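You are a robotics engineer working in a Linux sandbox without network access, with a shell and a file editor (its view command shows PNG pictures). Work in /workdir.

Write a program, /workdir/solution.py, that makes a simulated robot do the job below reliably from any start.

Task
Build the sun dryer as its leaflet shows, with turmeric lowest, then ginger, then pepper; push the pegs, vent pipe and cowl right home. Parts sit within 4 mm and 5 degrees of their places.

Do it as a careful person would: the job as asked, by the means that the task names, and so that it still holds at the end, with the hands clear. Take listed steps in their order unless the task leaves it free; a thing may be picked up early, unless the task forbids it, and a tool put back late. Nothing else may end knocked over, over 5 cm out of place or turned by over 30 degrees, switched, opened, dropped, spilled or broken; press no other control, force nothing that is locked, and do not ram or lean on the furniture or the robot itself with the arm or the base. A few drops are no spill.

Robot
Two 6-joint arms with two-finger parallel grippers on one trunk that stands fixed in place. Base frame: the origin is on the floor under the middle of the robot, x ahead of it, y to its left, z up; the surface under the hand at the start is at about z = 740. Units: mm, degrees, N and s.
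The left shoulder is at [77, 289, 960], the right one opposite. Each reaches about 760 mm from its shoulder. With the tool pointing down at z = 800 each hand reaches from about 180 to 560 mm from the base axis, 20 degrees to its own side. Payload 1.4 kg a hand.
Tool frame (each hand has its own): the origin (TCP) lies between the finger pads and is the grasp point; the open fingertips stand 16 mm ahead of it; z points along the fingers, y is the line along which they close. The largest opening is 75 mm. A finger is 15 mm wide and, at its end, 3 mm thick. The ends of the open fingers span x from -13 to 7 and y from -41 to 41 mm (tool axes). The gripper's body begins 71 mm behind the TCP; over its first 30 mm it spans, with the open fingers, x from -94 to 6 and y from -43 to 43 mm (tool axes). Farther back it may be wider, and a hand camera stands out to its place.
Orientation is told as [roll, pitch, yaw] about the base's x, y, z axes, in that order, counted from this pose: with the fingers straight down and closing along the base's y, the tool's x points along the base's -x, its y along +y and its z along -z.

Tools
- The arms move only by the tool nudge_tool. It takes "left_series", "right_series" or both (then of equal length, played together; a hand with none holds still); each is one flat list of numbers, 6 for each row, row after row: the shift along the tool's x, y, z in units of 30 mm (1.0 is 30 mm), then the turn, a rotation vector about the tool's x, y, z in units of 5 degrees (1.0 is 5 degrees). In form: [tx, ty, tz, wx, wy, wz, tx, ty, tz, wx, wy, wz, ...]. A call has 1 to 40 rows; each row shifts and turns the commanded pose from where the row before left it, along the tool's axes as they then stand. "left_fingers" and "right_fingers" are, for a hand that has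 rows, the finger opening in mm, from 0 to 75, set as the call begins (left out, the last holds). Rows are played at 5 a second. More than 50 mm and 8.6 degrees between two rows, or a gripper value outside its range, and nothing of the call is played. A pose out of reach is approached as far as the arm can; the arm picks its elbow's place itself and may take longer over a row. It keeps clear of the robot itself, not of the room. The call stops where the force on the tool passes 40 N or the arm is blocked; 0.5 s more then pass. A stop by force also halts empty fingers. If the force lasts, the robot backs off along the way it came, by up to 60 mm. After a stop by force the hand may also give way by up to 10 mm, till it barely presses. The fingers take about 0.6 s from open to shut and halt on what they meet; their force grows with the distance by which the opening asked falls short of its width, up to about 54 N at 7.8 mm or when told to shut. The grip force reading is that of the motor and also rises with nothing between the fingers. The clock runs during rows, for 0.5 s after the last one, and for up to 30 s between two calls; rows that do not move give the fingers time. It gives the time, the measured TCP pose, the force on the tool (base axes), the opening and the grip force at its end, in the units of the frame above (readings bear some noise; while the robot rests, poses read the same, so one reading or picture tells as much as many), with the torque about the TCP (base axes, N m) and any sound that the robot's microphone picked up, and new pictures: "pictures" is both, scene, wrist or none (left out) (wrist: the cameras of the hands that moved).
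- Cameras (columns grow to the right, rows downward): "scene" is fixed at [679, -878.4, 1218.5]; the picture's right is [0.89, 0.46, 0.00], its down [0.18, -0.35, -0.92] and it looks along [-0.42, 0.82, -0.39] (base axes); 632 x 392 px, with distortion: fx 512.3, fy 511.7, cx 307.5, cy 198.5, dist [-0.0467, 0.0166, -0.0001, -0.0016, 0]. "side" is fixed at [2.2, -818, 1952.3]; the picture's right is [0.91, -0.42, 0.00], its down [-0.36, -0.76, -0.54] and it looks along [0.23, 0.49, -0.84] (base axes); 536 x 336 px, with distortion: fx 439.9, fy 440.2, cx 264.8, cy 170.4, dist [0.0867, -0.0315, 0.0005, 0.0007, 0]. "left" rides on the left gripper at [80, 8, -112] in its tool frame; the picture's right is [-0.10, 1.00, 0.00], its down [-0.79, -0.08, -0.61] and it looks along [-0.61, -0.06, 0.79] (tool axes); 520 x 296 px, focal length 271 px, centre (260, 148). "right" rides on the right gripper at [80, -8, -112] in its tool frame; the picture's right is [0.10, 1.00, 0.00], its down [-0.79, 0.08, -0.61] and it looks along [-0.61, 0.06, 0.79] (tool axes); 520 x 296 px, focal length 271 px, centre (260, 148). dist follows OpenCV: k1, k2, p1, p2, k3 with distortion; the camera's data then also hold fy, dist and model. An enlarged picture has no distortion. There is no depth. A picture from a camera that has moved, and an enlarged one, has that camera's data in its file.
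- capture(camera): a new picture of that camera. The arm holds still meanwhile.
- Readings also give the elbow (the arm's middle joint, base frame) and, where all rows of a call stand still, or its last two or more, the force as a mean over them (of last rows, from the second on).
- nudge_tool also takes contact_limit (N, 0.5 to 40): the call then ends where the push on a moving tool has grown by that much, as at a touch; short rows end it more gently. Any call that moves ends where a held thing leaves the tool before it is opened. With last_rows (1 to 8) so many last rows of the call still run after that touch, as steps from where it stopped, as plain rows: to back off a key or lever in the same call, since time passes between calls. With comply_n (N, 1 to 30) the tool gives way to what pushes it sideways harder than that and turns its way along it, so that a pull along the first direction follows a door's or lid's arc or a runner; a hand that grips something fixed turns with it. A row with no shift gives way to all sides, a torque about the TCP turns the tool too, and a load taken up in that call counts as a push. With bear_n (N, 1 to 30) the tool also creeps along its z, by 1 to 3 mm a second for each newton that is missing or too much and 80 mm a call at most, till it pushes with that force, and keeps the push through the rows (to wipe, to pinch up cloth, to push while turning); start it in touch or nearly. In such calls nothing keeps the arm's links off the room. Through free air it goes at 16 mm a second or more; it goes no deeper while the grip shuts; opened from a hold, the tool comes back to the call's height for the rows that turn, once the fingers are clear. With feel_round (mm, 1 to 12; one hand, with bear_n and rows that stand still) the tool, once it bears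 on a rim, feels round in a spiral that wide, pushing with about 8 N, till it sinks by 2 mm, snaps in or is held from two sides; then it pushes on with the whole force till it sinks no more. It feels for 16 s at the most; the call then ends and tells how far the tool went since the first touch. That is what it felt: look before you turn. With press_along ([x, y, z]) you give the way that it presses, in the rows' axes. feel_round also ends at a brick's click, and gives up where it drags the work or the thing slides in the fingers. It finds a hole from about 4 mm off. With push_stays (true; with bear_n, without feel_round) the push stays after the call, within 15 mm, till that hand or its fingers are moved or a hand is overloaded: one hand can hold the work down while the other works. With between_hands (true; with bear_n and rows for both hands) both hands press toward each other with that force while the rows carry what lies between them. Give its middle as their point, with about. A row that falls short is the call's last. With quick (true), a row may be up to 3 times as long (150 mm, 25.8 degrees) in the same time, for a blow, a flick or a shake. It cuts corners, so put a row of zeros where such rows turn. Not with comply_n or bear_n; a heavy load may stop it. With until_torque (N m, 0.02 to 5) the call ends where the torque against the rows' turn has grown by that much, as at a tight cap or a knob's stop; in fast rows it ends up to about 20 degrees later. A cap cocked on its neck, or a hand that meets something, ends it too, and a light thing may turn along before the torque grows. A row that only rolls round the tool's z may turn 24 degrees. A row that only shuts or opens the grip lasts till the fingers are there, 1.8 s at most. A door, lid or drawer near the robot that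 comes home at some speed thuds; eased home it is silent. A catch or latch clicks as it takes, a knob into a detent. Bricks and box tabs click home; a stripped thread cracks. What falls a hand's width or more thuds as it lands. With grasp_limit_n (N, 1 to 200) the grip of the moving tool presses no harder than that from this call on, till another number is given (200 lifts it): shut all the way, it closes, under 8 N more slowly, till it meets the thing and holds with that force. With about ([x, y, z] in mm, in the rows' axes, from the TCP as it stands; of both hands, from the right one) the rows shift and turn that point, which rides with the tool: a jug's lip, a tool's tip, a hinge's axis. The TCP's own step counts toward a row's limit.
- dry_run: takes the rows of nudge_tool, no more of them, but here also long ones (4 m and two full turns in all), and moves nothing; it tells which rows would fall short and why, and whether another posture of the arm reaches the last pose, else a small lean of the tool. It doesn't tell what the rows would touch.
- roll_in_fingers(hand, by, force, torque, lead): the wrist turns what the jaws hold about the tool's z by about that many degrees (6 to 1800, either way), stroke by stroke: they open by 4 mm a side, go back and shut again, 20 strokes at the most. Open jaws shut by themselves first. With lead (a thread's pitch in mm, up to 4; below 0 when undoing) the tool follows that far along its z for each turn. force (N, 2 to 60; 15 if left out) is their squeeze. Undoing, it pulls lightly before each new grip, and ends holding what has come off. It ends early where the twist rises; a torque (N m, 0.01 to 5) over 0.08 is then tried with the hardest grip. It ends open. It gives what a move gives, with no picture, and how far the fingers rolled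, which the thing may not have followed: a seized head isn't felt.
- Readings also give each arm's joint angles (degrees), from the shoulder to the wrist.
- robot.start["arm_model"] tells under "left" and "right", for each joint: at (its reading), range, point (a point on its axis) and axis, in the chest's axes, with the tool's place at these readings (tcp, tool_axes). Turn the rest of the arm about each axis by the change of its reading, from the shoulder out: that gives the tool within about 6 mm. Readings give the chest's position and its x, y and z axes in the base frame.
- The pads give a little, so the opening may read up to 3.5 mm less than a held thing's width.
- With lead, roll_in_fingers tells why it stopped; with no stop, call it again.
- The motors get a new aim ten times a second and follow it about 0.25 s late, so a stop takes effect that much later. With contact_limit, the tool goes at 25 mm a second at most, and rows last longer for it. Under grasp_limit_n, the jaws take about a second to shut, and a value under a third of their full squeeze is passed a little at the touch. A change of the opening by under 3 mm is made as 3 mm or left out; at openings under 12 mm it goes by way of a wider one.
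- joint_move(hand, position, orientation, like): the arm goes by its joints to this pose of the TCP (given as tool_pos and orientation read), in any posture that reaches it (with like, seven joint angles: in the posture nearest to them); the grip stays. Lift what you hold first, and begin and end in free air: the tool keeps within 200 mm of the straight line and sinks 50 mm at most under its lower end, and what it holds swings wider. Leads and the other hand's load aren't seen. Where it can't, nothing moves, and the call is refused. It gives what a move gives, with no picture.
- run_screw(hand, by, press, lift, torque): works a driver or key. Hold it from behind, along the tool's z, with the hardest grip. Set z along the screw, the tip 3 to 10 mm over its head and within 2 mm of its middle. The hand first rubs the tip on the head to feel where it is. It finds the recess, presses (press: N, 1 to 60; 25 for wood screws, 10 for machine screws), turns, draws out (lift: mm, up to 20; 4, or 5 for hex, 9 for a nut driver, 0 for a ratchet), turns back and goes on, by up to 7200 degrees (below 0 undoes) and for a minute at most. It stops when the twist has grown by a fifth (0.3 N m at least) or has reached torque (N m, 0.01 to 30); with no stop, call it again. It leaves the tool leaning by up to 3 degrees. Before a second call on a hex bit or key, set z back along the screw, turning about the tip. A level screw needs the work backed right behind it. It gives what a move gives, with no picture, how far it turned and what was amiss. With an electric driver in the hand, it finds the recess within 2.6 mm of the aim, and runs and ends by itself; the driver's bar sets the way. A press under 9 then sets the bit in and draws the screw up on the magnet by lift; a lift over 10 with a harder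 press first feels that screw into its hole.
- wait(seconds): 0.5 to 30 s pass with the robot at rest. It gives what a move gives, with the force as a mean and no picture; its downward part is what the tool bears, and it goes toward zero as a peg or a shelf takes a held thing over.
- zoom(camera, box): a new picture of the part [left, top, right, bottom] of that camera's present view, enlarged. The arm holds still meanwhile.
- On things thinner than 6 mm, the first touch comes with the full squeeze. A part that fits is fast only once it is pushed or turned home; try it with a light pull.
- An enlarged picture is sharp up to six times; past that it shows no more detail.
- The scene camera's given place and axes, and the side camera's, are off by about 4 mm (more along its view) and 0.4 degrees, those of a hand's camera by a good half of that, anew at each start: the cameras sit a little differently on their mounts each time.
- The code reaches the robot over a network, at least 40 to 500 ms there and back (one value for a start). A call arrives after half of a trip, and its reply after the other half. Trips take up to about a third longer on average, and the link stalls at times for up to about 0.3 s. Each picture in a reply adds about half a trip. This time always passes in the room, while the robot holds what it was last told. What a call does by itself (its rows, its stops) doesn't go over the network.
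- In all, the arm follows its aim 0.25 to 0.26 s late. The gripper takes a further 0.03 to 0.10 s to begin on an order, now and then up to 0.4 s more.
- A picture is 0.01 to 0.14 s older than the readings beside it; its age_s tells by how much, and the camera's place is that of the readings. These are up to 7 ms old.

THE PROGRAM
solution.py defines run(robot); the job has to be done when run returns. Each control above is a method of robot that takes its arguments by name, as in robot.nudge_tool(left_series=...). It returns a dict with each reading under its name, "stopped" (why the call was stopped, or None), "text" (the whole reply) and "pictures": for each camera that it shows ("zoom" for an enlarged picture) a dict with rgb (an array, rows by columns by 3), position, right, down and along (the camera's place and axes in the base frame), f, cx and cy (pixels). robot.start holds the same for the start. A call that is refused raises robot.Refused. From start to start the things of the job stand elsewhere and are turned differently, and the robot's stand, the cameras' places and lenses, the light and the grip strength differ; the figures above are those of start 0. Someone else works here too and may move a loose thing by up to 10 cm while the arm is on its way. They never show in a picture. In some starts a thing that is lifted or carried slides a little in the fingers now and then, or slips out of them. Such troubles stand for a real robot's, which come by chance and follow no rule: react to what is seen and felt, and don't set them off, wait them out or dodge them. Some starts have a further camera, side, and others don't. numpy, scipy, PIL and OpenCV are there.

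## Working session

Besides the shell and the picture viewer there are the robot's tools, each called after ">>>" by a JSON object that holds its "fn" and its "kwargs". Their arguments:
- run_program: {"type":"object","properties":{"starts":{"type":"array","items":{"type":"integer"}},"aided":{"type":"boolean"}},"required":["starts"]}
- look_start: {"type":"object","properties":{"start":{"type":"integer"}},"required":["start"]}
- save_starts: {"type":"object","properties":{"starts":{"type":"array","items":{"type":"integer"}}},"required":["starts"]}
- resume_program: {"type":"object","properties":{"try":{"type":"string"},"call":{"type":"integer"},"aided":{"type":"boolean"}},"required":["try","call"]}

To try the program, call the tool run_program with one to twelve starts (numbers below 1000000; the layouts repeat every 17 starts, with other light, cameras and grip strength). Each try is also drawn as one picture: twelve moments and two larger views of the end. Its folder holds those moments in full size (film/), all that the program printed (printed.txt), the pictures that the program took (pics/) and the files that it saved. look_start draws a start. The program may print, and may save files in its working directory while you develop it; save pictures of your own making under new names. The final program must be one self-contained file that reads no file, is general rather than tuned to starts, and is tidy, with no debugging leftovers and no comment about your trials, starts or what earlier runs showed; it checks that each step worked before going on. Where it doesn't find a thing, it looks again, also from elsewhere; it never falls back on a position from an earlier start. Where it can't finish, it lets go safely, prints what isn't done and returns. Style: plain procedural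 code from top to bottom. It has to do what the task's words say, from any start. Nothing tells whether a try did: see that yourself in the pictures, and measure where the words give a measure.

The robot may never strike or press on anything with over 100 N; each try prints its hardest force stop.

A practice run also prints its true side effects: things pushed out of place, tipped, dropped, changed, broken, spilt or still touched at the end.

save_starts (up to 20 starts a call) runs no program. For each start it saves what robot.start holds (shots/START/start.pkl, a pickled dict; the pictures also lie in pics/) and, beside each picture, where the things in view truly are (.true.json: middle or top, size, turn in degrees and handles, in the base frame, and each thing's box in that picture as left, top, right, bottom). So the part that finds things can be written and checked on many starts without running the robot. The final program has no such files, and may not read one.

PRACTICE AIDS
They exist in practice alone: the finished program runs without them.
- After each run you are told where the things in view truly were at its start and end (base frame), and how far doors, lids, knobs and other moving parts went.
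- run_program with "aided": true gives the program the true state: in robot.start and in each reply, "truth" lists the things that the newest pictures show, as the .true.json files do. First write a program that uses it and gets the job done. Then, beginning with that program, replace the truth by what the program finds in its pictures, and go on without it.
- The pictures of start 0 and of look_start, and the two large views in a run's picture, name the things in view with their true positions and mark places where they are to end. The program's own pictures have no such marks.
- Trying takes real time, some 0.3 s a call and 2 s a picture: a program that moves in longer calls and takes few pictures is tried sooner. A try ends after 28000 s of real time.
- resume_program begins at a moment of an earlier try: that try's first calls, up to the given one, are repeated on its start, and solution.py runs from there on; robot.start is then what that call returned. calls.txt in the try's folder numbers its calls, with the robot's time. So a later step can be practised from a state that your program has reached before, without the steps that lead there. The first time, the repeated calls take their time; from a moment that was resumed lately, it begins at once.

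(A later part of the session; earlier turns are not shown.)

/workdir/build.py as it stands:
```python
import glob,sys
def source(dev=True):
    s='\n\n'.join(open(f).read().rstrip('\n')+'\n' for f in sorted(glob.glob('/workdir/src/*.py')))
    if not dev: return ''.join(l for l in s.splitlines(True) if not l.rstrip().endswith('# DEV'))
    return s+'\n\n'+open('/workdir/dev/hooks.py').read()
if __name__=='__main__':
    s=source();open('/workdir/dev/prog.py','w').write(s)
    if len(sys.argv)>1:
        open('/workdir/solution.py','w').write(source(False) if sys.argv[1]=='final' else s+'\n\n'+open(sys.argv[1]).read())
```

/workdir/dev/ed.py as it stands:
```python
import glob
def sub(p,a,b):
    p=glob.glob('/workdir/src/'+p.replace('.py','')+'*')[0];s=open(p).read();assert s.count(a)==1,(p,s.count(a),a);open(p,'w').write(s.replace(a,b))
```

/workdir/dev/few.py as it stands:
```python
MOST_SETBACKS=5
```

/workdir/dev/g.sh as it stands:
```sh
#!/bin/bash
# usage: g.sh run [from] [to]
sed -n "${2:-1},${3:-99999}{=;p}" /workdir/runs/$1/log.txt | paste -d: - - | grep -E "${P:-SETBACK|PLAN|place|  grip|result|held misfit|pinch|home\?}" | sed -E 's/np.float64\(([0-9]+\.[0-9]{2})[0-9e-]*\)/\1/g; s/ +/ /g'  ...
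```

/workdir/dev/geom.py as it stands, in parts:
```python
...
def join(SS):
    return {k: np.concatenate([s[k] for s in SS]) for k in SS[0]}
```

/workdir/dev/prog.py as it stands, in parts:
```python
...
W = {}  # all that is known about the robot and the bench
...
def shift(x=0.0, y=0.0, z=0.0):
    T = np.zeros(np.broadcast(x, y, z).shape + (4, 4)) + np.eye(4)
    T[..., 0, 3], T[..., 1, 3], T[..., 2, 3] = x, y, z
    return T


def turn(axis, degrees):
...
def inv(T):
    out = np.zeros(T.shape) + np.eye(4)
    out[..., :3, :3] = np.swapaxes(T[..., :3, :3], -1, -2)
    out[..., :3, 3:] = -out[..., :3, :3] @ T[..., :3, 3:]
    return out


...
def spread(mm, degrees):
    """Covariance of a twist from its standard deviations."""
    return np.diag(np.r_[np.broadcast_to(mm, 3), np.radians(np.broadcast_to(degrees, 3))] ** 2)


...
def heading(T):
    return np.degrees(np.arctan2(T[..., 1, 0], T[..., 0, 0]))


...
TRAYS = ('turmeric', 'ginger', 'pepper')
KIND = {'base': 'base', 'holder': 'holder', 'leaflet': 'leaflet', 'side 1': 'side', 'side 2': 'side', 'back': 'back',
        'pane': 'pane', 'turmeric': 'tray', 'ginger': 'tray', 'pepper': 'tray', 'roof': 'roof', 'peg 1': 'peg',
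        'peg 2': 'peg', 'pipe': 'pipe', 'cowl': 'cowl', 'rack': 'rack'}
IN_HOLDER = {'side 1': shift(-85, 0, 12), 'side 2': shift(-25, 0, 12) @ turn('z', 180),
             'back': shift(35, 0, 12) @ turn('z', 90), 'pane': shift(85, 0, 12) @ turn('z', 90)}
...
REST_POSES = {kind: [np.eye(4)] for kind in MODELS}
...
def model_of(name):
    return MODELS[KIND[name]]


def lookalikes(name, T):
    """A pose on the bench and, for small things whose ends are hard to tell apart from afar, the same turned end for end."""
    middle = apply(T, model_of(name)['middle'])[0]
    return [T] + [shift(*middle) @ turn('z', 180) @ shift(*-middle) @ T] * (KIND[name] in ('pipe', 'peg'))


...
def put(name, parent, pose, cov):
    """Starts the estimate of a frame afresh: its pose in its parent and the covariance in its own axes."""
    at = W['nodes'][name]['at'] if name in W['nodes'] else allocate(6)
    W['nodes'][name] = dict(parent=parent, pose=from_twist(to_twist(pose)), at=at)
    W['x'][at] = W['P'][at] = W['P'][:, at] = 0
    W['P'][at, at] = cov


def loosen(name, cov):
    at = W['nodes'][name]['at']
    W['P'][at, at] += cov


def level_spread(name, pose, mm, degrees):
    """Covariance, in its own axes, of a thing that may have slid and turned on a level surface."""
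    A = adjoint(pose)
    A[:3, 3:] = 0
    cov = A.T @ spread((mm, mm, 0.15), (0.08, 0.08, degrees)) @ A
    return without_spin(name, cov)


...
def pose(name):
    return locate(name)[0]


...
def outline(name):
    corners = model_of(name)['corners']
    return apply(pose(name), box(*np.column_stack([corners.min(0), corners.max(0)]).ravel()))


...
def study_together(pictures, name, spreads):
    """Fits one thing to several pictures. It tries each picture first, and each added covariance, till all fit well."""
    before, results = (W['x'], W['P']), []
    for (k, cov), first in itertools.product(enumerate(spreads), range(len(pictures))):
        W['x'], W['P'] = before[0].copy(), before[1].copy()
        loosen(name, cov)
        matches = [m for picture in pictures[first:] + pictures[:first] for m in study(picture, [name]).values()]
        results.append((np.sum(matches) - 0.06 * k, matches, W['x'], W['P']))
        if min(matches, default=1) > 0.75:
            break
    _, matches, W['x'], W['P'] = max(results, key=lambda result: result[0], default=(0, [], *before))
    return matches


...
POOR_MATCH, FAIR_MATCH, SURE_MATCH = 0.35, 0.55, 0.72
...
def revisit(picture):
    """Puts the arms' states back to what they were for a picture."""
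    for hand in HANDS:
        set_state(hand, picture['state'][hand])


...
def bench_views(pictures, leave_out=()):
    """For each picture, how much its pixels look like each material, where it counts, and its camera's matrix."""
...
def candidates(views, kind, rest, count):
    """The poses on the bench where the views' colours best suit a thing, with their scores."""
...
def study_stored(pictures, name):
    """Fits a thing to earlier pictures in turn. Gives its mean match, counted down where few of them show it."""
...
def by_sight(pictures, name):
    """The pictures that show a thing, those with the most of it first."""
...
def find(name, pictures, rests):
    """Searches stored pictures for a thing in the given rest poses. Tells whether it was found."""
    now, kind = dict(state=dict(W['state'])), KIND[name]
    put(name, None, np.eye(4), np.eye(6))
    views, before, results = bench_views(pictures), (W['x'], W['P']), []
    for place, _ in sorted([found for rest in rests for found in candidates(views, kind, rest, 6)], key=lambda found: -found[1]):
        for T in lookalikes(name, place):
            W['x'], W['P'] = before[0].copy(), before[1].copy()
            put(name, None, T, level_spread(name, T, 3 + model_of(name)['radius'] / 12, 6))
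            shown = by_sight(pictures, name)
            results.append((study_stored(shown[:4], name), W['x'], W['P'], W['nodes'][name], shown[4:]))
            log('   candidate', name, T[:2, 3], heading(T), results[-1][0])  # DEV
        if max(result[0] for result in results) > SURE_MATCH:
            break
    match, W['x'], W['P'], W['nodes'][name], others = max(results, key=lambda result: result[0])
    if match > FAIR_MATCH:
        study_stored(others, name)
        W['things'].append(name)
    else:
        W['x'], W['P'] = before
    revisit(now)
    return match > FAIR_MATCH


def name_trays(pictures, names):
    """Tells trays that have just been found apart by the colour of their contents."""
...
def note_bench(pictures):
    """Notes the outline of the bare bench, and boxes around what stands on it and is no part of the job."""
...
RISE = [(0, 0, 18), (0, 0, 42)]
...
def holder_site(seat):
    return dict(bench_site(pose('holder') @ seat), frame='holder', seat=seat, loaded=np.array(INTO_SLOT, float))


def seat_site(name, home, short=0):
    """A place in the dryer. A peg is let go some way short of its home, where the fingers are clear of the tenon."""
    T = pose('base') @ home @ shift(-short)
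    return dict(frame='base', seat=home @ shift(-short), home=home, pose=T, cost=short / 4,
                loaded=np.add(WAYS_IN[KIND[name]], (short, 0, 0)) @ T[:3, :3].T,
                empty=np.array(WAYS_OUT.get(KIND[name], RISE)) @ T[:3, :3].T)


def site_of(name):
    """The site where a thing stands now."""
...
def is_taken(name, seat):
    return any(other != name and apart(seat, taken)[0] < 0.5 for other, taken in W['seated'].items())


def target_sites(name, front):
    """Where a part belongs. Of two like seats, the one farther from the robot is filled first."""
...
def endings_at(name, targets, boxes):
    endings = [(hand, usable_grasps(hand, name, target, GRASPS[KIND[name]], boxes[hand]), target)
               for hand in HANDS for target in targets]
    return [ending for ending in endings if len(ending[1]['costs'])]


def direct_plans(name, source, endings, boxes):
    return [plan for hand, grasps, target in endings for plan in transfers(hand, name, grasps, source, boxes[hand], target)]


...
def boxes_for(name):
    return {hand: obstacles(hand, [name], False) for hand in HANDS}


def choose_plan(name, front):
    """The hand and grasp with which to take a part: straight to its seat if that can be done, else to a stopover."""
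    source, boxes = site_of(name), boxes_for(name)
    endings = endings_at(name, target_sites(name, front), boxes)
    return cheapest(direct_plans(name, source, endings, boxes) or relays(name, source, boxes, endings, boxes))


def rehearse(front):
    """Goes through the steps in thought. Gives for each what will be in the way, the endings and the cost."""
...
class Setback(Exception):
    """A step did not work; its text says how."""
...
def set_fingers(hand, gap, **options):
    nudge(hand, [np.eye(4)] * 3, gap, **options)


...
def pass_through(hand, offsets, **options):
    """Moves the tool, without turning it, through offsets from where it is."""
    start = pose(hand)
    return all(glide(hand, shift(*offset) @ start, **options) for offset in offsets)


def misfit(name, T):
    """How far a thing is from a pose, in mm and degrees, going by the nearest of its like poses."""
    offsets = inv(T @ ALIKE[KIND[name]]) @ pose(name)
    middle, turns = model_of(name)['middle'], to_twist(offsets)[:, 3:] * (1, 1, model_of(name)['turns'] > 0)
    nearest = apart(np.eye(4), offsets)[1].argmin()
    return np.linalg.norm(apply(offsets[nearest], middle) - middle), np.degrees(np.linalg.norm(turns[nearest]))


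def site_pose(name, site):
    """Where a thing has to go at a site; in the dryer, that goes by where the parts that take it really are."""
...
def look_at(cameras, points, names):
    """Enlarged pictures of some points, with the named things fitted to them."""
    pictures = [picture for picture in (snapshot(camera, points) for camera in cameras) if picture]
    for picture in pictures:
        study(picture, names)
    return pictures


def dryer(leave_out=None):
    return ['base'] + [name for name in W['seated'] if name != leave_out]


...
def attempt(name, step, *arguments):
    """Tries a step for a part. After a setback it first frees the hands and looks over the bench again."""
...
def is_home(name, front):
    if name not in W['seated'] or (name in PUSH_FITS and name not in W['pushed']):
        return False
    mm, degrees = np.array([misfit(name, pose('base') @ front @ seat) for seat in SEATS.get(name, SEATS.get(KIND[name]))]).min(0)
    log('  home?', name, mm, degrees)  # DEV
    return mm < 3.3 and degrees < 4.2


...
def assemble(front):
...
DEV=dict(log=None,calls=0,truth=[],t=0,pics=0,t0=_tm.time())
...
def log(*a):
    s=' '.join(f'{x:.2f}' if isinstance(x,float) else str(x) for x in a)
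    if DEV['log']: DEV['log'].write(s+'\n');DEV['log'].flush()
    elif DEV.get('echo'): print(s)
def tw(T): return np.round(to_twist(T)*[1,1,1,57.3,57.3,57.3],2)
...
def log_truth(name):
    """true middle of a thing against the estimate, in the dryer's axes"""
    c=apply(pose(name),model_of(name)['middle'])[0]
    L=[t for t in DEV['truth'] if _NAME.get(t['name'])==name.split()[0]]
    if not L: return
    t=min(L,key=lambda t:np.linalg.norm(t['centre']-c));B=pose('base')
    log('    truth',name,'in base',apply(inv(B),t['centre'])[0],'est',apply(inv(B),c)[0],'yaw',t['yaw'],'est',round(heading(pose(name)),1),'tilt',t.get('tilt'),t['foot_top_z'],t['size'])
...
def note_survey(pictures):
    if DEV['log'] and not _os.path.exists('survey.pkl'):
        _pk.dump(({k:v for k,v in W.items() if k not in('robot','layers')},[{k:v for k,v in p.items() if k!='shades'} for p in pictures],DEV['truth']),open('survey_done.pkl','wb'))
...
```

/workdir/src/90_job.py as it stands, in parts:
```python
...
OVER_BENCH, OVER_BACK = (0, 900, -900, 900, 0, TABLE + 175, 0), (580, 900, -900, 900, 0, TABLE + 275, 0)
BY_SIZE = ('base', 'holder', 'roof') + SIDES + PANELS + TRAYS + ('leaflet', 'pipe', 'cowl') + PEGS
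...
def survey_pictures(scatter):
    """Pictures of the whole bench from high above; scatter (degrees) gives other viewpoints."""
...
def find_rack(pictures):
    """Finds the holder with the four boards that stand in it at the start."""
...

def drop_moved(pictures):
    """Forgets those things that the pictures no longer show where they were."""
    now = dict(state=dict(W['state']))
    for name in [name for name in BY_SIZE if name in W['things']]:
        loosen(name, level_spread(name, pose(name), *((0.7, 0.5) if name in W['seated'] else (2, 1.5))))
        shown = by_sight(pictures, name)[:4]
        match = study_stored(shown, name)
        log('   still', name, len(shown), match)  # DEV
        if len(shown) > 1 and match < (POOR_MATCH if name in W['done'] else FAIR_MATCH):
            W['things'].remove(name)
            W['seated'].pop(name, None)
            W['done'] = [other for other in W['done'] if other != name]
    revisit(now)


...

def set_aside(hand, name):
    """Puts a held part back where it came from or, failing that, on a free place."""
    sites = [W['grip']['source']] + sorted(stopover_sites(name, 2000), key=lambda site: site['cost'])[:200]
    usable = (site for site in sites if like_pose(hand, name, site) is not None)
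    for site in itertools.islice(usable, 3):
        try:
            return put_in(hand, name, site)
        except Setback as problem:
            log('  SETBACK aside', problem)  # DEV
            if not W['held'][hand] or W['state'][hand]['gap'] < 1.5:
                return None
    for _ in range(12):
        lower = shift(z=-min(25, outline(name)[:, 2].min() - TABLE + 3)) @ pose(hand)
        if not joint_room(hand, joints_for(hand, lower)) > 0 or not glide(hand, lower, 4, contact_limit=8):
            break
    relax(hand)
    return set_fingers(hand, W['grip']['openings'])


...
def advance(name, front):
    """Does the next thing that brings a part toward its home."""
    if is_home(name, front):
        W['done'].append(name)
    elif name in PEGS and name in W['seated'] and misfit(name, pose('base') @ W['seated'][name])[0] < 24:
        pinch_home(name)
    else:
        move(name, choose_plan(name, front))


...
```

```bash
cd /workdir && python3 - <<'E'
import sys;sys.path.insert(0,'dev')
from ed import sub
sub('65_sites',"""SEATS = {'side': [shift(-80, 0, 20), turn('z', 180) @ shift(-80, 0, 20)], 'back': [shift(0, 58, 20)],
         'pane': [shift(0, -58, 20)], 'turmeric': [shift(z=50)], 'ginger': [shift(z=82)], 'pepper': [shift(z=114)],
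         'roof': [shift(z=145)], 'peg': [shift(-88, 0, 164), turn('z', 180) @ shift(-88, 0, 164)],
         'pipe': [shift(z=159)], 'cowl': [shift(z=203.2)]}
SIDES, PANELS, PEGS = ('side 1', 'side 2'), ('back', 'pane'), ('peg 1', 'peg 2')
PUSH_FITS = PEGS + ('pipe', 'cowl')
STEPS = SIDES + ('back',) + TRAYS + ('pane', 'roof') + PUSH_FITS
""","""# The parts' places on the base, in the leaflet's order. The base is alike both ways round.
SEATS = {'side 1': shift(-80, 0, 20), 'side 2': turn('z', 180) @ shift(-80, 0, 20), 'back': shift(0, 58, 20),
         'turmeric': shift(z=50), 'ginger': shift(z=82), 'pepper': shift(z=114), 'pane': shift(0, -58, 20),
         'roof': shift(z=145), 'peg 1': shift(-88, 0, 164), 'peg 2': turn('z', 180) @ shift(-88, 0, 164),
         'pipe': shift(z=159), 'cowl': shift(z=203.2)}
STEPS = tuple(SEATS)
SIDES, PANELS, PEGS = ('side 1', 'side 2'), ('back', 'pane'), ('peg 1', 'peg 2')
PUSH_FITS = PEGS + ('pipe', 'cowl')
""")
sub('65_sites','''def target_sites(name, front):
    """Where a part belongs. Of two like seats, the one farther from the robot is filled first."""
    seats = [front @ seat for seat in SEATS.get(name, SEATS.get(KIND[name])) if not is_taken(name, front @ seat)]
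    seats.sort(key=lambda seat: -(pose('base') @ seat)[0, 3])
    if KIND[name] == 'peg':
        return [seat_site(name, seat, short) for seat in seats for short in (8, 14, 19)]
    return [seat_site(name, seat) for seat in seats[:1]]
''','''def target_sites(name, home):
    return [seat_site(name, home, short) for short in ((8, 14, 19) if name in PEGS else (0,))]
''')
sub('65_sites',"""        grooves = [SEATS[panel][0] for panel in PANELS]
        return [holder_site(IN_HOLDER[name])] + [seat_site(name, seat) for seat in grooves if not is_taken(name, seat)]
""","""        return [holder_site(IN_HOLDER[name])] + [seat_site(name, SEATS[panel]) for panel in PANELS if not is_taken(name, SEATS[panel])]
""")
sub('65_sites',"def choose_plan(name, front):","def choose_plan(name):")
sub('65_sites',"    endings = endings_at(name, target_sites(name, front), boxes)\n","    endings = endings_at(name, target_sites(name, W['homes'][name]), boxes)\n")
sub('65_sites','''def rehearse(front):
    """Goes through the steps in thought. Gives for each what will be in the way, the endings and the cost."""
    kept, steps = {key: W[key].copy() for key in ('x', 'P', 'nodes', 'seated')}, {}
    for name in STEPS:
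        boxes, targets = boxes_for(name), target_sites(name, front)
        endings = endings_at(name, targets, boxes)
        detour = (1000 if name == 'pane' else 60) + min([grasps['costs'][0] for _, grasps, _ in endings], default=5000)
        plan = min(direct_plans(name, site_of(name), endings, boxes), key=lambda plan: plan['costs'],
                   default=dict(costs=detour, target=targets[0]))
        steps[name] = dict(boxes=boxes, endings=endings, cost=plan['costs'])
        W['seated'][name] = plan['target']['home']
        put(name, 'base', W['seated'][name], np.eye(6))
    W.update(kept)
    return steps
''','''def rehearse(degrees):
    """Goes through the steps in thought, with the dryer turned on its base and the farther side set first.

    Gives for each step the part's home, what will be in the way, the endings and the cost."""
    kept, steps = {key: W[key].copy() for key in ('x', 'P', 'nodes', 'seated')}, {}
    homes = {name: turn('z', degrees) @ seat for name, seat in SEATS.items()}
    homes.update(zip(SIDES, sorted([SEATS[side] for side in SIDES], key=lambda seat: -(pose('base') @ seat)[0, 3])))
    for name, home in homes.items():
        boxes = boxes_for(name)
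        endings = endings_at(name, target_sites(name, home), boxes)
        detour = (1000 if name == 'pane' else 60) + min([grasps['costs'][0] for _, grasps, _ in endings], default=5000)
        cost = min([plan['costs'] for plan in direct_plans(name, site_of(name), endings, boxes)], default=detour)
        steps[name] = dict(home=home, boxes=boxes, endings=endings, cost=cost)
        W['seated'][name] = home
        put(name, 'base', home, np.eye(6))
    W.update(kept)
    return steps


def plan_steps():
    """Chooses which way the dryer is to face and which peg goes where."""
    rehearsals, steps = [rehearse(0), rehearse(180)], {}
    for names in (PEGS, [name for name in STEPS if name not in PEGS]):
        best = np.argmin([sum(rehearsal[name]['cost'] for name in names) for rehearsal in rehearsals])
        steps.update({name: rehearsals[best][name] for name in names})
    return steps
''')
sub('90_job','''def is_home(name, front):
    if name not in W['seated'] or (name in PUSH_FITS and name not in W['pushed']):
        return False
    mm, degrees = np.array([misfit(name, pose('base') @ front @ seat) for seat in SEATS.get(name, SEATS.get(KIND[name]))]).min(0)
    log('  home?', name, mm, degrees)  # DEV
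    return mm < 3.3 and degrees < 4.2


def advance(name, front):
    """Does the next thing that brings a part toward its home."""
    if is_home(name, front):
''','''def is_home(name):
    if name not in W['seated'] or (name in PUSH_FITS and name not in W['pushed']):
        return False
    mm, degrees = misfit(name, pose('base') @ W['homes'][name])
    log('  home?', name, mm, degrees)  # DEV
    return mm < 3.3 and (degrees < 4.2 or name in PEGS)


def advance(name):
    """Does the next thing that brings a part toward its home."""
    if is_home(name):
''')
sub('90_job',"choose_plan(name, front)","choose_plan(name)")
sub('90_job','''    rehearsals = [(turn('z', degrees), rehearse(turn('z', degrees))) for degrees in (0, 180)]
    front, steps = min(rehearsals, key=lambda rehearsal: sum(step['cost'] for step in rehearsal[1].values()))
    log('front', heading(front), {name: round(step['cost']) for name, step in steps.items()})  # DEV
    W['front'] = front  # DEV
''','''    steps = plan_steps()
    W['homes'] = {name: step['home'] for name, step in steps.items()}
    log('front', heading(W['homes']['back']), {name: round(step['cost']) for name, step in steps.items()})  # DEV
''')
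sub('90_job',"    assemble(front)\n\n\ndef assemble(front):","    assemble()\n\n\ndef assemble():")
sub('90_job',"attempt(name, advance, front)","attempt(name, advance)")
# pinch
sub('80_skills','''    snaps = W['snaps']
    set_fingers(hand, 0)
    set_fingers(hand, 0)
    if W['snaps'] > snaps:
        W['pushed'].add(name)
    set_fingers(hand, 52)
    pass_through(hand, RISE)
    loosen(name, np.diag([short ** 2 / 9, 0.1, 0.1, 1e-3, 1e-3, 1e-3]))
    W['x'][W['nodes'][name]['at']][0] += short * (name in W['pushed'])
    pictures = look_at([hand, 'scene'], outline(name), dryer(name))
    matches = study_together(pictures, name, [np.zeros((6, 6)), np.diag([short ** 2, 0, 0, 0, 0, 0])])
    log('  pinched', name in W['pushed'], np.round(matches, 2), misfit(name, site_pose(name, site)))  # DEV
    W['pushed'].add(name)  # DEV
    log_truth(name)  # DEV
''','''    for force in (FIRM, FIRM):
        set_fingers(hand, 0, grasp_limit_n=force)
    span = W['state'][hand]['gap']
    for force in (15, 4):  # let go at once, a peg springs back
        set_fingers(hand, 0, grasp_limit_n=force)
    set_fingers(hand, 52)
    pass_through(hand, RISE)
    put(name, 'base', inv(pose('base')) @ site_pose(name, site), spread((1.5, 0.4, 0.4), 1.5))
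    pictures = look_at([hand, 'scene'], outline(name), dryer(name))
    matches = study_together(pictures, name, [np.zeros((6, 6)), np.diag([short ** 2, 0, 0, 0, 0, 0])])
    log('  pinched', span, np.round(matches, 2), tw(inv(site_pose(name, site)) @ pose(name)))  # DEV
    log_truth(name)  # DEV
    if max(matches, default=1) < FAIR_MATCH:
        raise Setback(f'the {name} is not in its hole')
    if span < PINCHED_SPAN and shortfall(name) < 2:
        W['pushed'].add(name)
''')
sub('80_skills',"    short = -(inv(site_pose(name, site)) @ pose(name))[0, 3]\n","    short = shortfall(name)\n")
sub('80_skills','''def pinch_home(name):''','''def shortfall(name):
    """How far a peg stands out of its tenon beyond its head's length."""
    return -(inv(site_pose(name, seat_site(name, W['seated'][name]))) @ pose(name))[0, 3]


def pinch_home(name):''')
sub('80_skills',"MOUTH_HEIGHTS = {'side': 125, 'roof': 28, 'pipe': 54}\n","MOUTH_HEIGHTS = {'side': 125, 'roof': 28, 'pipe': 54}\nFIRM = 200  # lifts the limit on the grip's force\nPINCHED_SPAN = 36  # the widest that the fingers stand about a tenon and the head of a peg that is home\n")
sub('80_skills',"""    set_fingers(hand, 0)
    if abs(""","""    set_fingers(hand, 0, grasp_limit_n=FIRM)
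    if abs(""")
E
grep -n "pinch\b\|grasp_limit" runs/034*/log.txt | cut -c1-200 | head -30
```

```text
143:  pinch right 9.67 8.83 364 [  -2.18   15.7    16.22  107.05 -104.83   41.76]
178:== checkpoint pinch peg 1 call 486 cpu 4 wall 482
179:  [487] 723s nudge_tool right n3 0.0mm pos[558.3, -160.7, 924.3] F[-0.65, 0.09, 0.3] gap34.5 g4.3 grasp_limit_n=2 right_fingers=0.0
184:  [492] 730s nudge_tool right n3 0.0mm pos[558.3, -160.7, 924.3] F[-0.6, 0.44, 0.38] gap34.5 g4.1 grasp_limit_n=4 right_fingers=0.0
189:  [497] 736s nudge_tool right n3 0.0mm pos[558.4, -160.1, 924.5] F[-1.61, 0.58, 0.01] gap34.0 g6.8 grasp_limit_n=8 right_fingers=0.0
194:  [502] 742s nudge_tool right n3 0.0mm pos[558.8, -160.9, 924.3] F[-2.11, 0.67, 0.4] gap33.8 g14.6 grasp_limit_n=16 right_fingers=0.0
199:  [507] 748s nudge_tool right n3 0.0mm pos[560.5, -161.2, 924.5] F[-5.35, 0.85, 0.23] gap33.0 g49.5 grasp_limit_n=200 right_fingers=0.0
204:  [512] 754s nudge_tool right n3 0.0mm pos[560.3, -161.2, 924.5] F[-4.07, 1.28, -0.15] gap33.5 g19.2 grasp_limit_n=16 right_fingers=0.0
209:  [517] 761s nudge_tool right n3 0.0mm pos[559.8, -160.6, 924.2] F[1.66, 0.23, 0.97] gap34.0 g8.2 grasp_limit_n=8 right_fingers=0.0
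214:  [522] 767s nudge_tool right n3 0.0mm pos[559.7, -160.6, 924.2] F[1.14, 0.16, 0.58] gap34.0 g7.6 grasp_limit_n=4 right_fingers=0.0
219:  [527] 773s nudge_tool right n3 0.0mm pos[559.5, -160.2, 924.0] F[-3.63, 0.91, -0.78] gap34.0 g6.4 grasp_limit_n=2 right_fingers=0.0
224:  [532] 780s nudge_tool right n3 0.0mm pos[558.5, -161.3, 924.3] F[-1.08, 0.31, -0.17] gap40.0 g0.1 grasp_limit_n=2 right_fingers=42.0
228:  [536] 788s nudge_tool right n3 0.0mm pos[560.7, -160.9, 924.6] F[1.51, 0.3, 1.69] gap33.0 g54.4 grasp_limit_n=200 right_fingers=0.0
```

```bash
cd /workdir && python3 - <<'E'
import sys;sys.path.insert(0,'dev')
from ed import sub
sub('80_skills',"""    set_fingers(hand, 52)
    pass_through(hand, RISE)
""","""    for force in (4, FIRM):
        set_fingers(hand, 52, grasp_limit_n=force)
    pass_through(hand, RISE)
""")
s=open('/workdir/src/90_job.py').read()
a=s.index('def drop_moved');b=s.index('def set_aside')
s=s[:a]+'''def still_there(pictures, name):
    """Whether pictures show a thing where it was, or show too little of that place to tell."""
    now = dict(state=dict(W['state']))
    loosen(name, level_spread(name, pose(name), *((0.7, 0.5) if name in W['seated'] else (2, 1.5))))
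    shown = by_sight(pictures, name)[:4]
    match = study_stored(shown, name)
    log('   still', name, len(shown), match)  # DEV
    revisit(now)
    return len(shown) < 2 or match > (POOR_MATCH if name in W['done'] else FAIR_MATCH)


def seek(name, pictures):
    """Searches the bench for a thing. A part that was built in and lies nowhere else is only hidden in the dryer."""
    if name == 'holder' and name not in W['nodes']:
        find_rack(pictures)
    elif name in IN_HOLDER and 'holder' not in W['nodes']:
        return
    elif not find(name, pictures, REST_POSES[KIND[name]]) and name in W['done']:
        W['things'].append(name)
    else:
        W['seated'].pop(name, None)
        W['done'].discard(name)


def survey(needed):
    """Looks over the bench, checks what is known and finds what isn't. It looks again from elsewhere for what is needed."""
    pictures = []
    for scatter in (0, 12, 20):
        new, sought = survey_pictures(scatter), []
        pictures = new + pictures[:16]
        for name in BY_SIZE:
            if name in W['things'] and not still_there(new, name):
                W['things'].remove(name)
            if name not in W['things']:
                seek(name, pictures)
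                sought.append(name)
        name_trays(pictures, [name for name in TRAYS if name in sought and name in W['things'] and name not in W['done']])
        if all(name in W['things'] for name in needed):
            note_bench(pictures)
            W['unseen'] += [OVER_BACK] * ('leaflet' not in W['things'])
            note_survey(pictures)  # DEV
            return
    raise Setback('not found: ' + ', '.join(name for name in needed if name not in W['things']))


'''+s[b:]
open('/workdir/src/90_job.py','w').write(s)
sub('90_job',"W['done'].append(name)","W['done'].add(name)")
sub('30_filter',"done=[]","done=set()")
sub('50_finding',"""    now, kind = dict(state=dict(W['state'])), KIND[name]
    put(name, None, np.eye(4), np.eye(6))
    views, before, results = bench_views(pictures), (W['x'], W['P']), []
    for place, _ in sorted([found for rest in rests for found in candidates(views, kind, rest, 6)], key=lambda found: -found[1]):
        for T in lookalikes(name, place):
""","""    if name not in W['nodes']:
        put(name, None, np.eye(4), np.eye(6))
    now, kind, former = dict(state=dict(W['state'])), KIND[name], pose(name)
    views, before, results = bench_views(pictures), (W['x'], W['P'], W['nodes'][name]), []
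    for place, _ in sorted([found for rest in rests for found in candidates(views, kind, rest, 6)], key=lambda found: -found[1]):
        flipped = model_of(name)['turns'] == 2 and place[:3, 0] @ former[:3, 0] < 0
        for T in lookalikes(name, place @ turn('z', 180 * flipped)):
""")
sub('50_finding',"""        W['x'], W['P'] = before
    revisit(now)""","""        W['x'], W['P'], W['nodes'][name] = before
    revisit(now)""")
E
python3 build.py dev/few.py; grep -n "front" src/*.py | head; free -m
```

```text
src/10_frames.py:1:"""Builds the sun dryer: sides, back panel, three trays, front pane, roof, pegs, vent pipe and cowl.
src/20_models.py:133:    blade = np.array([(x, g + y, z) for z, front, thick in ((16, -5, 3), (-37, -45, 20), (-59, -45, 27))
src/20_models.py:134:                      for x in (front, 7) for y in (0, thick)], float)
src/60_plan.py:28:        front, radius = np.interp(z, (-37, 16), (-45, -5)), np.interp(z, (-59, -37, 16), (27, 20, 3)) / 2
src/60_plan.py:29:        balls += [(x, radius, z, radius) for x in np.linspace(front + radius, 7 - radius, 3)]
src/90_job.py:175:    log('front', heading(W['homes']['back']), {name: round(step['cost']) for name, step in steps.items()})  # DEV
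               total        used        free      shared  buff/cache   available
Mem:            3984         368        3057          13         798        3615
Swap:              0           0           0
```

>>> {"fn": "run_program", "kwargs": {"starts": [102,103,107,108,110,111,112,115], "aided": true}}

```text
start 102: the program ran to its end; ended at 1241 s after 733 calls; force stops 0; side effects: none; picture: runs/035_start102/film.png
truly, at the start (base frame, mm): slate dryer base middle [401.0, -89.0, 760.0], turned -98.0 degrees; dryer side middle [540.0, -285.0, 832.0], turned -101.0 degrees; dryer side middle [530.0, -334.0, 832.0], turned 79.0 degrees; black back panel middle [518.0, -398.0, 814.0], turned -11.0 degrees; turmeric tray middle [212.0, 137.0, 749.0], turned -102.0 degrees; ginger tray middle [360.0, 134.0, 749.0], turned -81.0 degrees; pepper tray middle [348.0, 360.0, 749.0], turned -43.0 degrees; framed front pane middle [509.0, -447.0, 814.0], turned -11.0 degrees; glazed dryer roof middle [281.0, -374.0, 754.0], turned -64.0 degrees; roof peg middle [216.0, -66.0, 747.0], turned 131.0 degrees; roof peg middle [183.0, -1.0, 747.0], turned -157.0 degrees; black vent pipe middle [563.0, 43.0, 754.0], turned -92.0 degrees; vent cowl middle [476.0, 101.0, 754.0], turned -147.0 degrees; panel holder middle [525.0, -363.0, 756.0], turned -101.0 degrees; sun dryer leaflet middle [711.0, 12.0, 873.0], turned -90.0 degrees
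truly, at the end (base frame, mm): slate dryer base middle [401.0, -89.0, 760.0], turned -97.0 degrees; dryer side middle [411.0, -15.0, 840.0], turned -97.0 degrees; dryer side middle [391.0, -163.0, 840.0], turned 83.0 degrees; black back panel middle [458.0, -97.0, 822.0], turned 82.0 degrees; turmeric tray middle [401.0, -89.0, 799.0], turned 82.0 degrees; ginger tray middle [402.0, -88.0, 831.0], turned -98.0 degrees; pepper tray middle [403.0, -89.0, 863.0], turned -97.0 degrees; framed front pane middle [343.0, -82.0, 822.0], turned 82.0 degrees; glazed dryer roof middle [400.0, -90.0, 899.0], turned -98.0 degrees; roof peg middle [412.0, -7.0, 904.0], turned -97.0 degrees; roof peg middle [389.0, -172.0, 904.0], turned 81.0 degrees; black vent pipe middle [400.0, -90.0, 926.0], turned 74.0 degrees; vent cowl middle [400.0, -90.0, 958.0], turned 160.0 degrees; press spindle middle [445.0, 545.0, 785.0], turned -90.0 degrees; red handwheel middle [260.0, 525.0, 748.0], turned -90.0 degrees; brass column middle [445.0, 605.0, 792.0], turned -90.0 degrees
The dryer is built.
setbacks 3 cpu 61

start 103: the program ran to its end; ended at 972 s after 751 calls; force stops 0; side effects: none; picture: runs/035_start103/film.png
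truly, at the start (base frame, mm): slate dryer base middle [485.0, -80.0, 760.0], turned 69.0 degrees; dryer side middle [609.0, -291.0, 832.0], turned -112.0 degrees; dryer side middle [590.0, -338.0, 832.0], turned 68.0 degrees; black back panel middle [566.0, -398.0, 814.0], turned -22.0 degrees; turmeric tray middle [337.0, 176.0, 749.0], turned 162.0 degrees; ginger tray middle [501.0, 157.0, 749.0], turned -86.0 degrees; pepper tray middle [385.0, 371.0, 749.0], turned 82.0 degrees; framed front pane middle [547.0, -444.0, 814.0], turned -22.0 degrees; glazed dryer roof middle [356.0, -403.0, 754.0], turned -97.0 degrees; roof peg middle [291.0, 32.0, 747.0], turned 11.0 degrees; roof peg middle [318.0, -119.0, 747.0], turned -176.0 degrees; black vent pipe middle [617.0, 193.0, 754.0], turned -61.0 degrees; vent cowl middle [601.0, 283.0, 754.0], turned -101.0 degrees; panel holder middle [579.0, -365.0, 756.0], turned -112.0 degrees; red handwheel middle [360.0, 525.0, 748.0], turned -90.0 degrees
truly, at the end (base frame, mm): slate dryer base middle [485.0, -80.0, 760.0], turned 69.0 degrees; dryer side middle [512.0, -10.0, 840.0], turned -111.0 degrees; dryer side middle [459.0, -150.0, 840.0], turned 70.0 degrees; black back panel middle [540.0, -100.0, 822.0], turned 69.0 degrees; turmeric tray middle [485.0, -81.0, 799.0], turned 69.0 degrees; ginger tray middle [486.0, -81.0, 831.0], turned -111.0 degrees; pepper tray middle [486.0, -81.0, 863.0], turned -111.0 degrees; framed front pane middle [431.0, -59.0, 822.0], turned 69.0 degrees; glazed dryer roof middle [486.0, -81.0, 899.0], turned -111.0 degrees; roof peg middle [457.0, -159.0, 904.0], turned 70.0 degrees; roof peg middle [515.0, -2.0, 904.0], turned -111.0 degrees; black vent pipe middle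 [486.0, -81.0, 926.0], turned 145.0 degrees; vent cowl middle [486.0, -81.0, 958.0], turned -137.0 degrees; red handwheel middle [360.0, 525.0, 748.0], turned -90.0 degrees; wing nut middle [365.0, 615.0, 749.0], turned -120.0 degrees; press spindle middle [545.0, 545.0, 785.0], turned -90.0 degrees
The dryer is built.
setbacks 1 cpu 54

start 107: the program ran to its end; ended at 876 s after 630 calls; force stops 0; side effects: none; picture: runs/035_start107/film.png
truly, at the start (base frame, mm): slate dryer base middle [448.0, -73.0, 760.0], turned 178.0 degrees; dryer side middle [448.0, -252.0, 832.0], turned -88.0 degrees; dryer side middle [449.0, -302.0, 832.0], turned 92.0 degrees; black back panel middle [452.0, -367.0, 814.0], turned 2.0 degrees; turmeric tray middle [239.0, 173.0, 749.0], turned 54.0 degrees; ginger tray middle [409.0, 201.0, 749.0], turned -90.0 degrees; pepper tray middle [289.0, 365.0, 749.0], turned 175.0 degrees; framed front pane middle [453.0, -417.0, 814.0], turned 2.0 degrees; glazed dryer roof middle [273.0, -296.0, 754.0], turned -89.0 degrees; roof peg middle [257.0, 4.0, 747.0], turned 84.0 degrees; roof peg middle [274.0, -94.0, 747.0], turned -90.0 degrees; black vent pipe middle [539.0, 102.0, 754.0], turned -69.0 degrees; vent cowl middle [524.0, 237.0, 754.0], turned -167.0 degrees; panel holder middle [450.0, -332.0, 756.0], turned -88.0 degrees; sun dryer leaflet middle [705.0, 95.0, 873.0], turned -94.0 degrees
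truly, at the end (base frame, mm): slate dryer base middle [448.0, -73.0, 760.0], turned 178.0 degrees; dryer side middle [523.0, -76.0, 840.0], turned 178.0 degrees; dryer side middle [373.0, -70.0, 840.0], turned -2.0 degrees; black back panel middle [447.0, -130.0, 822.0], turned -2.0 degrees; turmeric tray middle [449.0, -73.0, 799.0], turned 178.0 degrees; ginger tray middle [448.0, -74.0, 831.0], turned -3.0 degrees; pepper tray middle [448.0, -75.0, 863.0], turned 178.0 degrees; framed front pane middle [451.0, -15.0, 822.0], turned -2.0 degrees; glazed dryer roof middle [448.0, -74.0, 899.0], turned -2.0 degrees; roof peg middle [365.0, -70.0, 904.0], turned -1.0 degrees; roof peg middle [532.0, -77.0, 904.0], turned 177.0 degrees; black vent pipe middle [448.0, -74.0, 926.0], turned 73.0 degrees; vent cowl middle [448.0, -74.0, 958.0], turned 130.0 degrees; press spindle middle [445.0, 595.0, 785.0], turned -90.0 degrees; red handwheel middle [260.0, 575.0, 748.0], turned -90.0 degrees; brass column middle [445.0, 655.0, 792.0], turned -90.0 degrees
The dryer is built.
setbacks 0 cpu 51

start 108: the program ran to its end; ended at 1132 s after 775 calls; force stops 0; side effects: none; picture: runs/035_start108/film.png
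truly, at the start (base frame, mm): slate dryer base middle [467.0, -128.0, 760.0], turned -34.0 degrees; dryer side middle [559.0, -345.0, 832.0], turned -84.0 degrees; dryer side middle [565.0, -395.0, 832.0], turned 96.0 degrees; black back panel middle [572.0, -460.0, 814.0], turned 6.0 degrees; turmeric tray middle [293.0, 117.0, 749.0], turned -77.0 degrees; ginger tray middle [475.0, 120.0, 749.0], turned -102.0 degrees; pepper tray middle [427.0, 342.0, 749.0], turned 91.0 degrees; framed front pane middle [577.0, -509.0, 814.0], turned 6.0 degrees; glazed dryer roof middle [310.0, -409.0, 754.0], turned -99.0 degrees; roof peg middle [233.0, -72.0, 747.0], turned 174.0 degrees; roof peg middle [275.0, -223.0, 747.0], turned -150.0 degrees; black vent pipe middle [584.0, 166.0, 754.0], turned 33.0 degrees; vent cowl middle [577.0, 301.0, 754.0], turned -60.0 degrees; red handwheel middle [310.0, 475.0, 748.0], turned -90.0 degrees; wing nut middle [315.0, 565.0, 749.0], turned -120.0 degrees; press beam middle [400.0, 545.0, 750.0], turned -90.0 degrees
truly, at the end (base frame, mm): slate dryer base middle [466.0, -128.0, 760.0], turned -34.0 degrees; dryer side middle [529.0, -170.0, 840.0], turned 146.0 degrees; dryer side middle [404.0, -86.0, 840.0], turned -34.0 degrees; black back panel middle [434.0, -176.0, 822.0], turned -34.0 degrees; turmeric tray middle [466.0, -127.0, 799.0], turned -33.0 degrees; ginger tray middle [466.0, -128.0, 831.0], turned -34.0 degrees; pepper tray middle [465.0, -128.0, 863.0], turned -34.0 degrees; framed front pane middle [499.0, -79.0, 822.0], turned -34.0 degrees; glazed dryer roof middle [466.0, -127.0, 899.0], turned -34.0 degrees; roof peg middle [535.0, -174.0, 904.0], turned 146.0 degrees; roof peg middle [396.0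, -81.0, 904.0], turned -34.0 degrees; black vent pipe middle [466.0, -127.0, 926.0], turned -94.0 degrees; vent cowl middle [466.0, -127.0, 958.0], turned -94.0 degrees; red handwheel middle [310.0, 475.0, 748.0], turned -90.0 degrees; press spindle middle [495.0, 495.0, 785.0], turned -90.0 degrees; brass column middle [495.0, 555.0, 792.0], turned -90.0 degrees
The dryer is built.
setbacks 1 cpu 57

start 110: the program ran to its end; ended at 988 s after 711 calls; force stops 0; side effects: none; picture: runs/035_start110/film.png
truly, at the start (base frame, mm): slate dryer base middle [471.0, -190.0, 760.0], turned 26.0 degrees; dryer side middle [598.0, -387.0, 832.0], turned -96.0 degrees; dryer side middle [592.0, -437.0, 832.0], turned 84.0 degrees; black back panel middle [585.0, -502.0, 814.0], turned -6.0 degrees; turmeric tray middle [278.0, 58.0, 749.0], turned 135.0 degrees; ginger tray middle [435.0, 55.0, 749.0], turned -90.0 degrees; pepper tray middle [311.0, 216.0, 749.0], turned 4.0 degrees; framed front pane middle [579.0, -551.0, 814.0], turned -6.0 degrees; glazed dryer roof middle [357.0, -501.0, 754.0], turned -87.0 degrees; roof peg middle [251.0, -56.0, 747.0], turned -6.0 degrees; roof peg middle [280.0, -313.0, 747.0], turned -1.0 degrees; black vent pipe middle [544.0, -5.0, 754.0], turned -129.0 degrees; vent cowl middle [565.0, 136.0, 754.0], turned 134.0 degrees; red handwheel middle [310.0, 425.0, 748.0], turned -90.0 degrees
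truly, at the end (base frame, mm): slate dryer base middle [472.0, -191.0, 760.0], turned 26.0 degrees; dryer side middle [539.0, -157.0, 840.0], turned -154.0 degrees; dryer side middle [404.0, -224.0, 840.0], turned 27.0 degrees; black back panel middle [447.0, -138.0, 822.0], turned 26.0 degrees; turmeric tray middle [472.0, -191.0, 799.0], turned 26.0 degrees; ginger tray middle [472.0, -190.0, 831.0], turned -153.0 degrees; pepper tray middle [471.0, -191.0, 863.0], turned 26.0 degrees; framed front pane middle [498.0, -242.0, 822.0], turned 26.0 degrees; glazed dryer roof middle [472.0, -191.0, 899.0], turned 26.0 degrees; roof peg middle [547.0, -153.0, 904.0], turned -154.0 degrees; roof peg middle [397.0, -228.0, 904.0], turned 27.0 degrees; black vent pipe middle [472.0, -191.0, 926.0], turned 121.0 degrees; vent cowl middle [472.0, -191.0, 958.0], turned 130.0 degrees; wing nut middle [315.0, 515.0, 749.0], turned -120.0 degrees; red handwheel middle [310.0, 425.0, 748.0], turned -90.0 degrees; press spindle middle [495.0, 445.0, 785.0], turned -90.0 degrees
The dryer is built.
setbacks 1 cpu 54

start 111: the program ran to its end; ended at 1503 s after 733 calls; force stops 0; side effects: none; picture: runs/035_start111/film.png
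truly, at the start (base frame, mm): slate dryer base middle [396.0, -150.0, 760.0], turned -87.0 degrees; dryer side middle [479.0, -348.0, 832.0], turned -92.0 degrees; dryer side middle [478.0, -398.0, 832.0], turned 88.0 degrees; black back panel middle [476.0, -463.0, 814.0], turned -2.0 degrees; turmeric tray middle [236.0, 67.0, 749.0], turned -98.0 degrees; ginger tray middle [375.0, 67.0, 749.0], turned -81.0 degrees; pepper tray middle [475.0, 318.0, 749.0], turned -84.0 degrees; framed front pane middle [474.0, -513.0, 814.0], turned -2.0 degrees; glazed dryer roof middle [293.0, -449.0, 754.0], turned 87.0 degrees; roof peg middle [267.0, -105.0, 747.0], turned -77.0 degrees; roof peg middle [262.0, -203.0, 747.0], turned 15.0 degrees; black vent pipe middle [515.0, 35.0, 754.0], turned 88.0 degrees; vent cowl middle [410.0, 193.0, 754.0], turned -112.0 degrees; panel holder middle [477.0, -428.0, 756.0], turned -92.0 degrees; sun dryer leaflet middle [705.0, -76.0, 873.0], turned -86.0 degrees
truly, at the end (base frame, mm): slate dryer base middle [396.0, -150.0, 760.0], turned -87.0 degrees; dryer side middle [401.0, -225.0, 840.0], turned 93.0 degrees; dryer side middle [392.0, -75.0, 840.0], turned -87.0 degrees; black back panel middle [454.0, -148.0, 822.0], turned 93.0 degrees; turmeric tray middle [396.0, -151.0, 799.0], turned 93.0 degrees; ginger tray middle [398.0, -152.0, 831.0], turned -87.0 degrees; pepper tray middle [397.0, -150.0, 863.0], turned 94.0 degrees; framed front pane middle [520.0, -482.0, 814.0], turned 6.0 degrees; glazed dryer roof middle [293.0, -449.0, 754.0], turned 87.0 degrees; roof peg middle [267.0, -105.0, 747.0], turned -77.0 degrees; roof peg middle [262.0, -203.0, 747.0], turned 15.0 degrees; black vent pipe middle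 [515.0, 35.0, 754.0], turned 88.0 degrees; vent cowl middle [410.0, 193.0, 754.0], turned -112.0 degrees; press spindle middle [445.0, 495.0, 785.0], turned -90.0 degrees; brass column middle [445.0, 555.0, 792.0], turned -90.0 degrees; red handwheel middle [260.0, 475.0, 748.0], turned -90.0 degrees
Stopped: not found: pane
Not done: pane, roof, peg 1, peg 2, pipe, cowl
setbacks 6 cpu 89

start 112: the program ran to its end; ended at 1304 s after 865 calls; force stops 0; side effects: none; picture: runs/035_start112/film.png
truly, at the start (base frame, mm): slate dryer base middle [467.0, -3.0, 760.0], turned 24.0 degrees; dryer side middle [571.0, -191.0, 832.0], turned -80.0 degrees; dryer side middle [579.0, -240.0, 832.0], turned 100.0 degrees; black back panel middle [591.0, -304.0, 814.0], turned 10.0 degrees; turmeric tray middle [289.0, 273.0, 749.0], turned 171.0 degrees; ginger tray middle [453.0, 269.0, 749.0], turned -91.0 degrees; pepper tray middle [521.0, 457.0, 749.0], turned 135.0 degrees; framed front pane middle [599.0, -353.0, 814.0], turned 10.0 degrees; glazed dryer roof middle [300.0, -329.0, 754.0], turned 94.0 degrees; roof peg middle [332.0, 165.0, 747.0], turned 99.0 degrees; roof peg middle [260.0, 59.0, 747.0], turned -168.0 degrees; black vent pipe middle [576.0, 185.0, 754.0], turned -75.0 degrees; vent cowl middle [568.0, 308.0, 754.0], turned 57.0 degrees; panel holder middle [585.0, -270.0, 756.0], turned -80.0 degrees; red handwheel middle [310.0, 625.0, 748.0], turned -90.0 degrees
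truly, at the end (base frame, mm): slate dryer base middle [470.0, -1.0, 760.0], turned 24.0 degrees; dryer side middle [542.0, 28.0, 859.0], turned -157.0 degrees; dryer side middle [399.0, -32.0, 841.0], turned 24.0 degrees; black back panel middle [493.0, -55.0, 822.0], turned 23.0 degrees; turmeric tray middle [474.0, -2.0, 795.0], turned -157.0 degrees; ginger tray middle [471.0, -2.0, 840.0], turned 23.0 degrees; pepper tray middle [469.0, -4.0, 872.0], turned -156.0 degrees; framed front pane middle [447.0, 52.0, 822.0], turned 23.0 degrees; glazed dryer roof middle [464.0, -5.0, 909.0], turned -157.0 degrees; roof peg middle [389.0, -37.0, 904.0], turned 23.0 degrees; roof peg middle [492.0, 411.0, 747.0], turned -24.0 degrees; black vent pipe middle [576.0, 185.0, 754.0], turned -75.0 degrees; vent cowl middle [568.0, 308.0, 754.0], turned 57.0 degrees; red handwheel middle [310.0, 625.0, 748.0], turned -90.0 degrees; press spindle middle [495.0, 645.0, 785.0], turned -90.0 degrees; wing nut middle [315.0, 715.0, 749.0], turned -120.0 degrees
Stopped: no grasp was found that serves both where it lies and where it goes
Not done: peg 2, pipe, cowl
setbacks 6 cpu 67

start 115: the program ran to its end; ended at 1159 s after 720 calls; force stops 0; side effects: none; picture: runs/035_start115/film.png
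truly, at the start (base frame, mm): slate dryer base middle [480.0, -173.0, 760.0], turned -84.0 degrees; dryer side middle [575.0, -391.0, 832.0], turned -84.0 degrees; dryer side middle [580.0, -441.0, 832.0], turned 96.0 degrees; black back panel middle [587.0, -506.0, 814.0], turned 6.0 degrees; turmeric tray middle [281.0, 64.0, 749.0], turned -27.0 degrees; ginger tray middle [457.0, 67.0, 749.0], turned -92.0 degrees; pepper tray middle [391.0, 298.0, 749.0], turned -106.0 degrees; framed front pane middle [592.0, -556.0, 814.0], turned 6.0 degrees; glazed dryer roof middle [386.0, -447.0, 754.0], turned -80.0 degrees; roof peg middle [273.0, -159.0, 747.0], turned -80.0 degrees; roof peg middle [272.0, -264.0, 747.0], turned -123.0 degrees; black vent pipe middle [565.0, 11.0, 754.0], turned -173.0 degrees; vent cowl middle [548.0, 217.0, 754.0], turned -33.0 degrees; red handwheel middle [310.0, 425.0, 748.0], turned -90.0 degrees; wing nut middle [315.0, 515.0, 749.0], turned -120.0 degrees; press beam middle [400.0, 495.0, 750.0], turned -90.0 degrees
truly, at the end (base frame, mm): slate dryer base middle [480.0, -173.0, 760.0], turned -84.0 degrees; dryer side middle [488.0, -248.0, 840.0], turned 96.0 degrees; dryer side middle [472.0, -98.0, 840.0], turned -84.0 degrees; black back panel middle [538.0, -167.0, 822.0], turned 96.0 degrees; turmeric tray middle [482.0, -172.0, 799.0], turned 96.0 degrees; ginger tray middle [481.0, -173.0, 831.0], turned -83.0 degrees; pepper tray middle [480.0, -173.0, 863.0], turned 96.0 degrees; framed front pane middle [422.0, -178.0, 822.0], turned 96.0 degrees; glazed dryer roof middle [481.0, -173.0, 899.0], turned -84.0 degrees; roof peg middle [471.0, -90.0, 904.0], turned -84.0 degrees; roof peg middle [489.0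, -256.0, 904.0], turned 96.0 degrees; black vent pipe middle [565.0, 11.0, 754.0], turned -173.0 degrees; vent cowl middle [305.0, 183.0, 754.0], turned 31.0 degrees; red handwheel middle [310.0, 425.0, 748.0], turned -90.0 degrees; wing nut middle [315.0, 515.0, 749.0], turned -120.0 degrees; press beam middle [400.0, 495.0, 750.0], turned -90.0 degrees
Stopped: no grasp was found that serves both where it lies and where it goes
Not done: pipe, cowl
setbacks 6 cpu 61
```

```bash
cd /workdir; for s in 102 103 108 110 111 112 115; do echo == $s; P='SETBACK|front' C=230 dev/g.sh 035_start$s; done
```

```text
== 102
312:front 180.00 {'peg 1': 71, 'peg 2': 15, 'side 1': 6, 'side 2': 6, 'back': 10, 'turmeric': 27, 'ginger': 14, 'pepper': 15, 'pane': 24, 'roof': 13, 'pipe': 15, 'cowl': 7}
1730:SETBACK peg 2 the peg 2 was not where it had been seen
1878:SETBACK peg 2 the peg 2 was not where it had been seen
2019:SETBACK peg 2 the peg 2 was not where it had been seen
== 103
210:front 180.00 {'peg 1': 26, 'peg 2': 40, 'side 1': 7, 'side 2': 6, 'back': 10, 'turmeric': 15, 'ginger': 17, 'pepper': 21, 'pane': 24, 'roof': 13, 'pipe': 64, 'cowl': 7}
725:SETBACK back with this grip, the place for the back is out of reach
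== 108
229:front 180.00 {'peg 1': 35, 'peg 2': 34, 'side 1': 64, 'side 2': 64, 'back': 9, 'turmeric': 20, 'ginger': 21, 'pepper': 21, 'pane': 25, 'roof': 13, 'pipe': 13, 'cowl': 8}
274:SETBACK side 1 the side 1 slid in the fingers
== 110
210:front 0.00 {'peg 1': 16, 'peg 2': 73, 'side 1': 65, 'side 2': 8, 'back': 9, 'turmeric': 13, 'ginger': 20, 'pepper': 18, 'pane': 24, 'roof': 13, 'pipe': 15, 'cowl': 9}
799:SETBACK turmeric the turmeric was not where it had been seen
== 111
211:front 180.00 {'peg 1': 17, 'peg 2': 38, 'side 1': 18, 'side 2': 17, 'back': 12, 'turmeric': 68, 'ginger': 15, 'pepper': 17, 'pane': 25, 'roof': 12, 'pipe': 13, 'cowl': 7}
1042:SETBACK pepper the pepper was not where it had been seen
1361:SETBACK pane the arm was stopped on its way
1782:SETBACK pane not found: pane
2208:SETBACK pane not found: pane
2636:SETBACK pane not found: pane
3061:SETBACK pane not found: pane
== 112
237:front 180.00 {'peg 1': 34, 'peg 2': 43, 'side 1': 64, 'side 2': 15, 'back': 9, 'turmeric': 13, 'ginger': 14, 'pepper': 18, 'pane': 23, 'roof': 14, 'pipe': 11, 'cowl': 7}
1921:SETBACK peg 2 the base was not where it had been seen
2161:SETBACK peg 2 the base was not where it had been seen
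2383:SETBACK peg 2 the base was not where it had been seen
2613:SETBACK peg 2 the base was not where it had been seen
2847:SETBACK peg 2 the base was not where it had been seen
2851: SETBACK aside the arm was stopped on its way
2983:SETBACK peg 2 no grasp was found that serves both where it lies and where it goes
== 115
205:front 0.00 {'peg 1': 17, 'peg 2': 18, 'side 1': 27, 'side 2': 18, 'back': 80, 'turmeric': 12, 'ginger': 13, 'pepper': 28, 'pane': 33, 'roof': 13, 'pipe': 64, 'cowl': 64}
1948:SETBACK pipe no grasp was found that serves both where it lies and where it goes
2070:SETBACK pipe no grasp was found that serves both where it lies and where it goes
2188:SETBACK pipe no grasp was found that serves both where it lies and where it goes
2306:SETBACK pipe no grasp was found that serves both where it lies and where it goes
2424:SETBACK pipe no grasp was found that serves both where it lies and where it goes
2542:SETBACK pipe no grasp was found that serves both where it lies and where it goes
```

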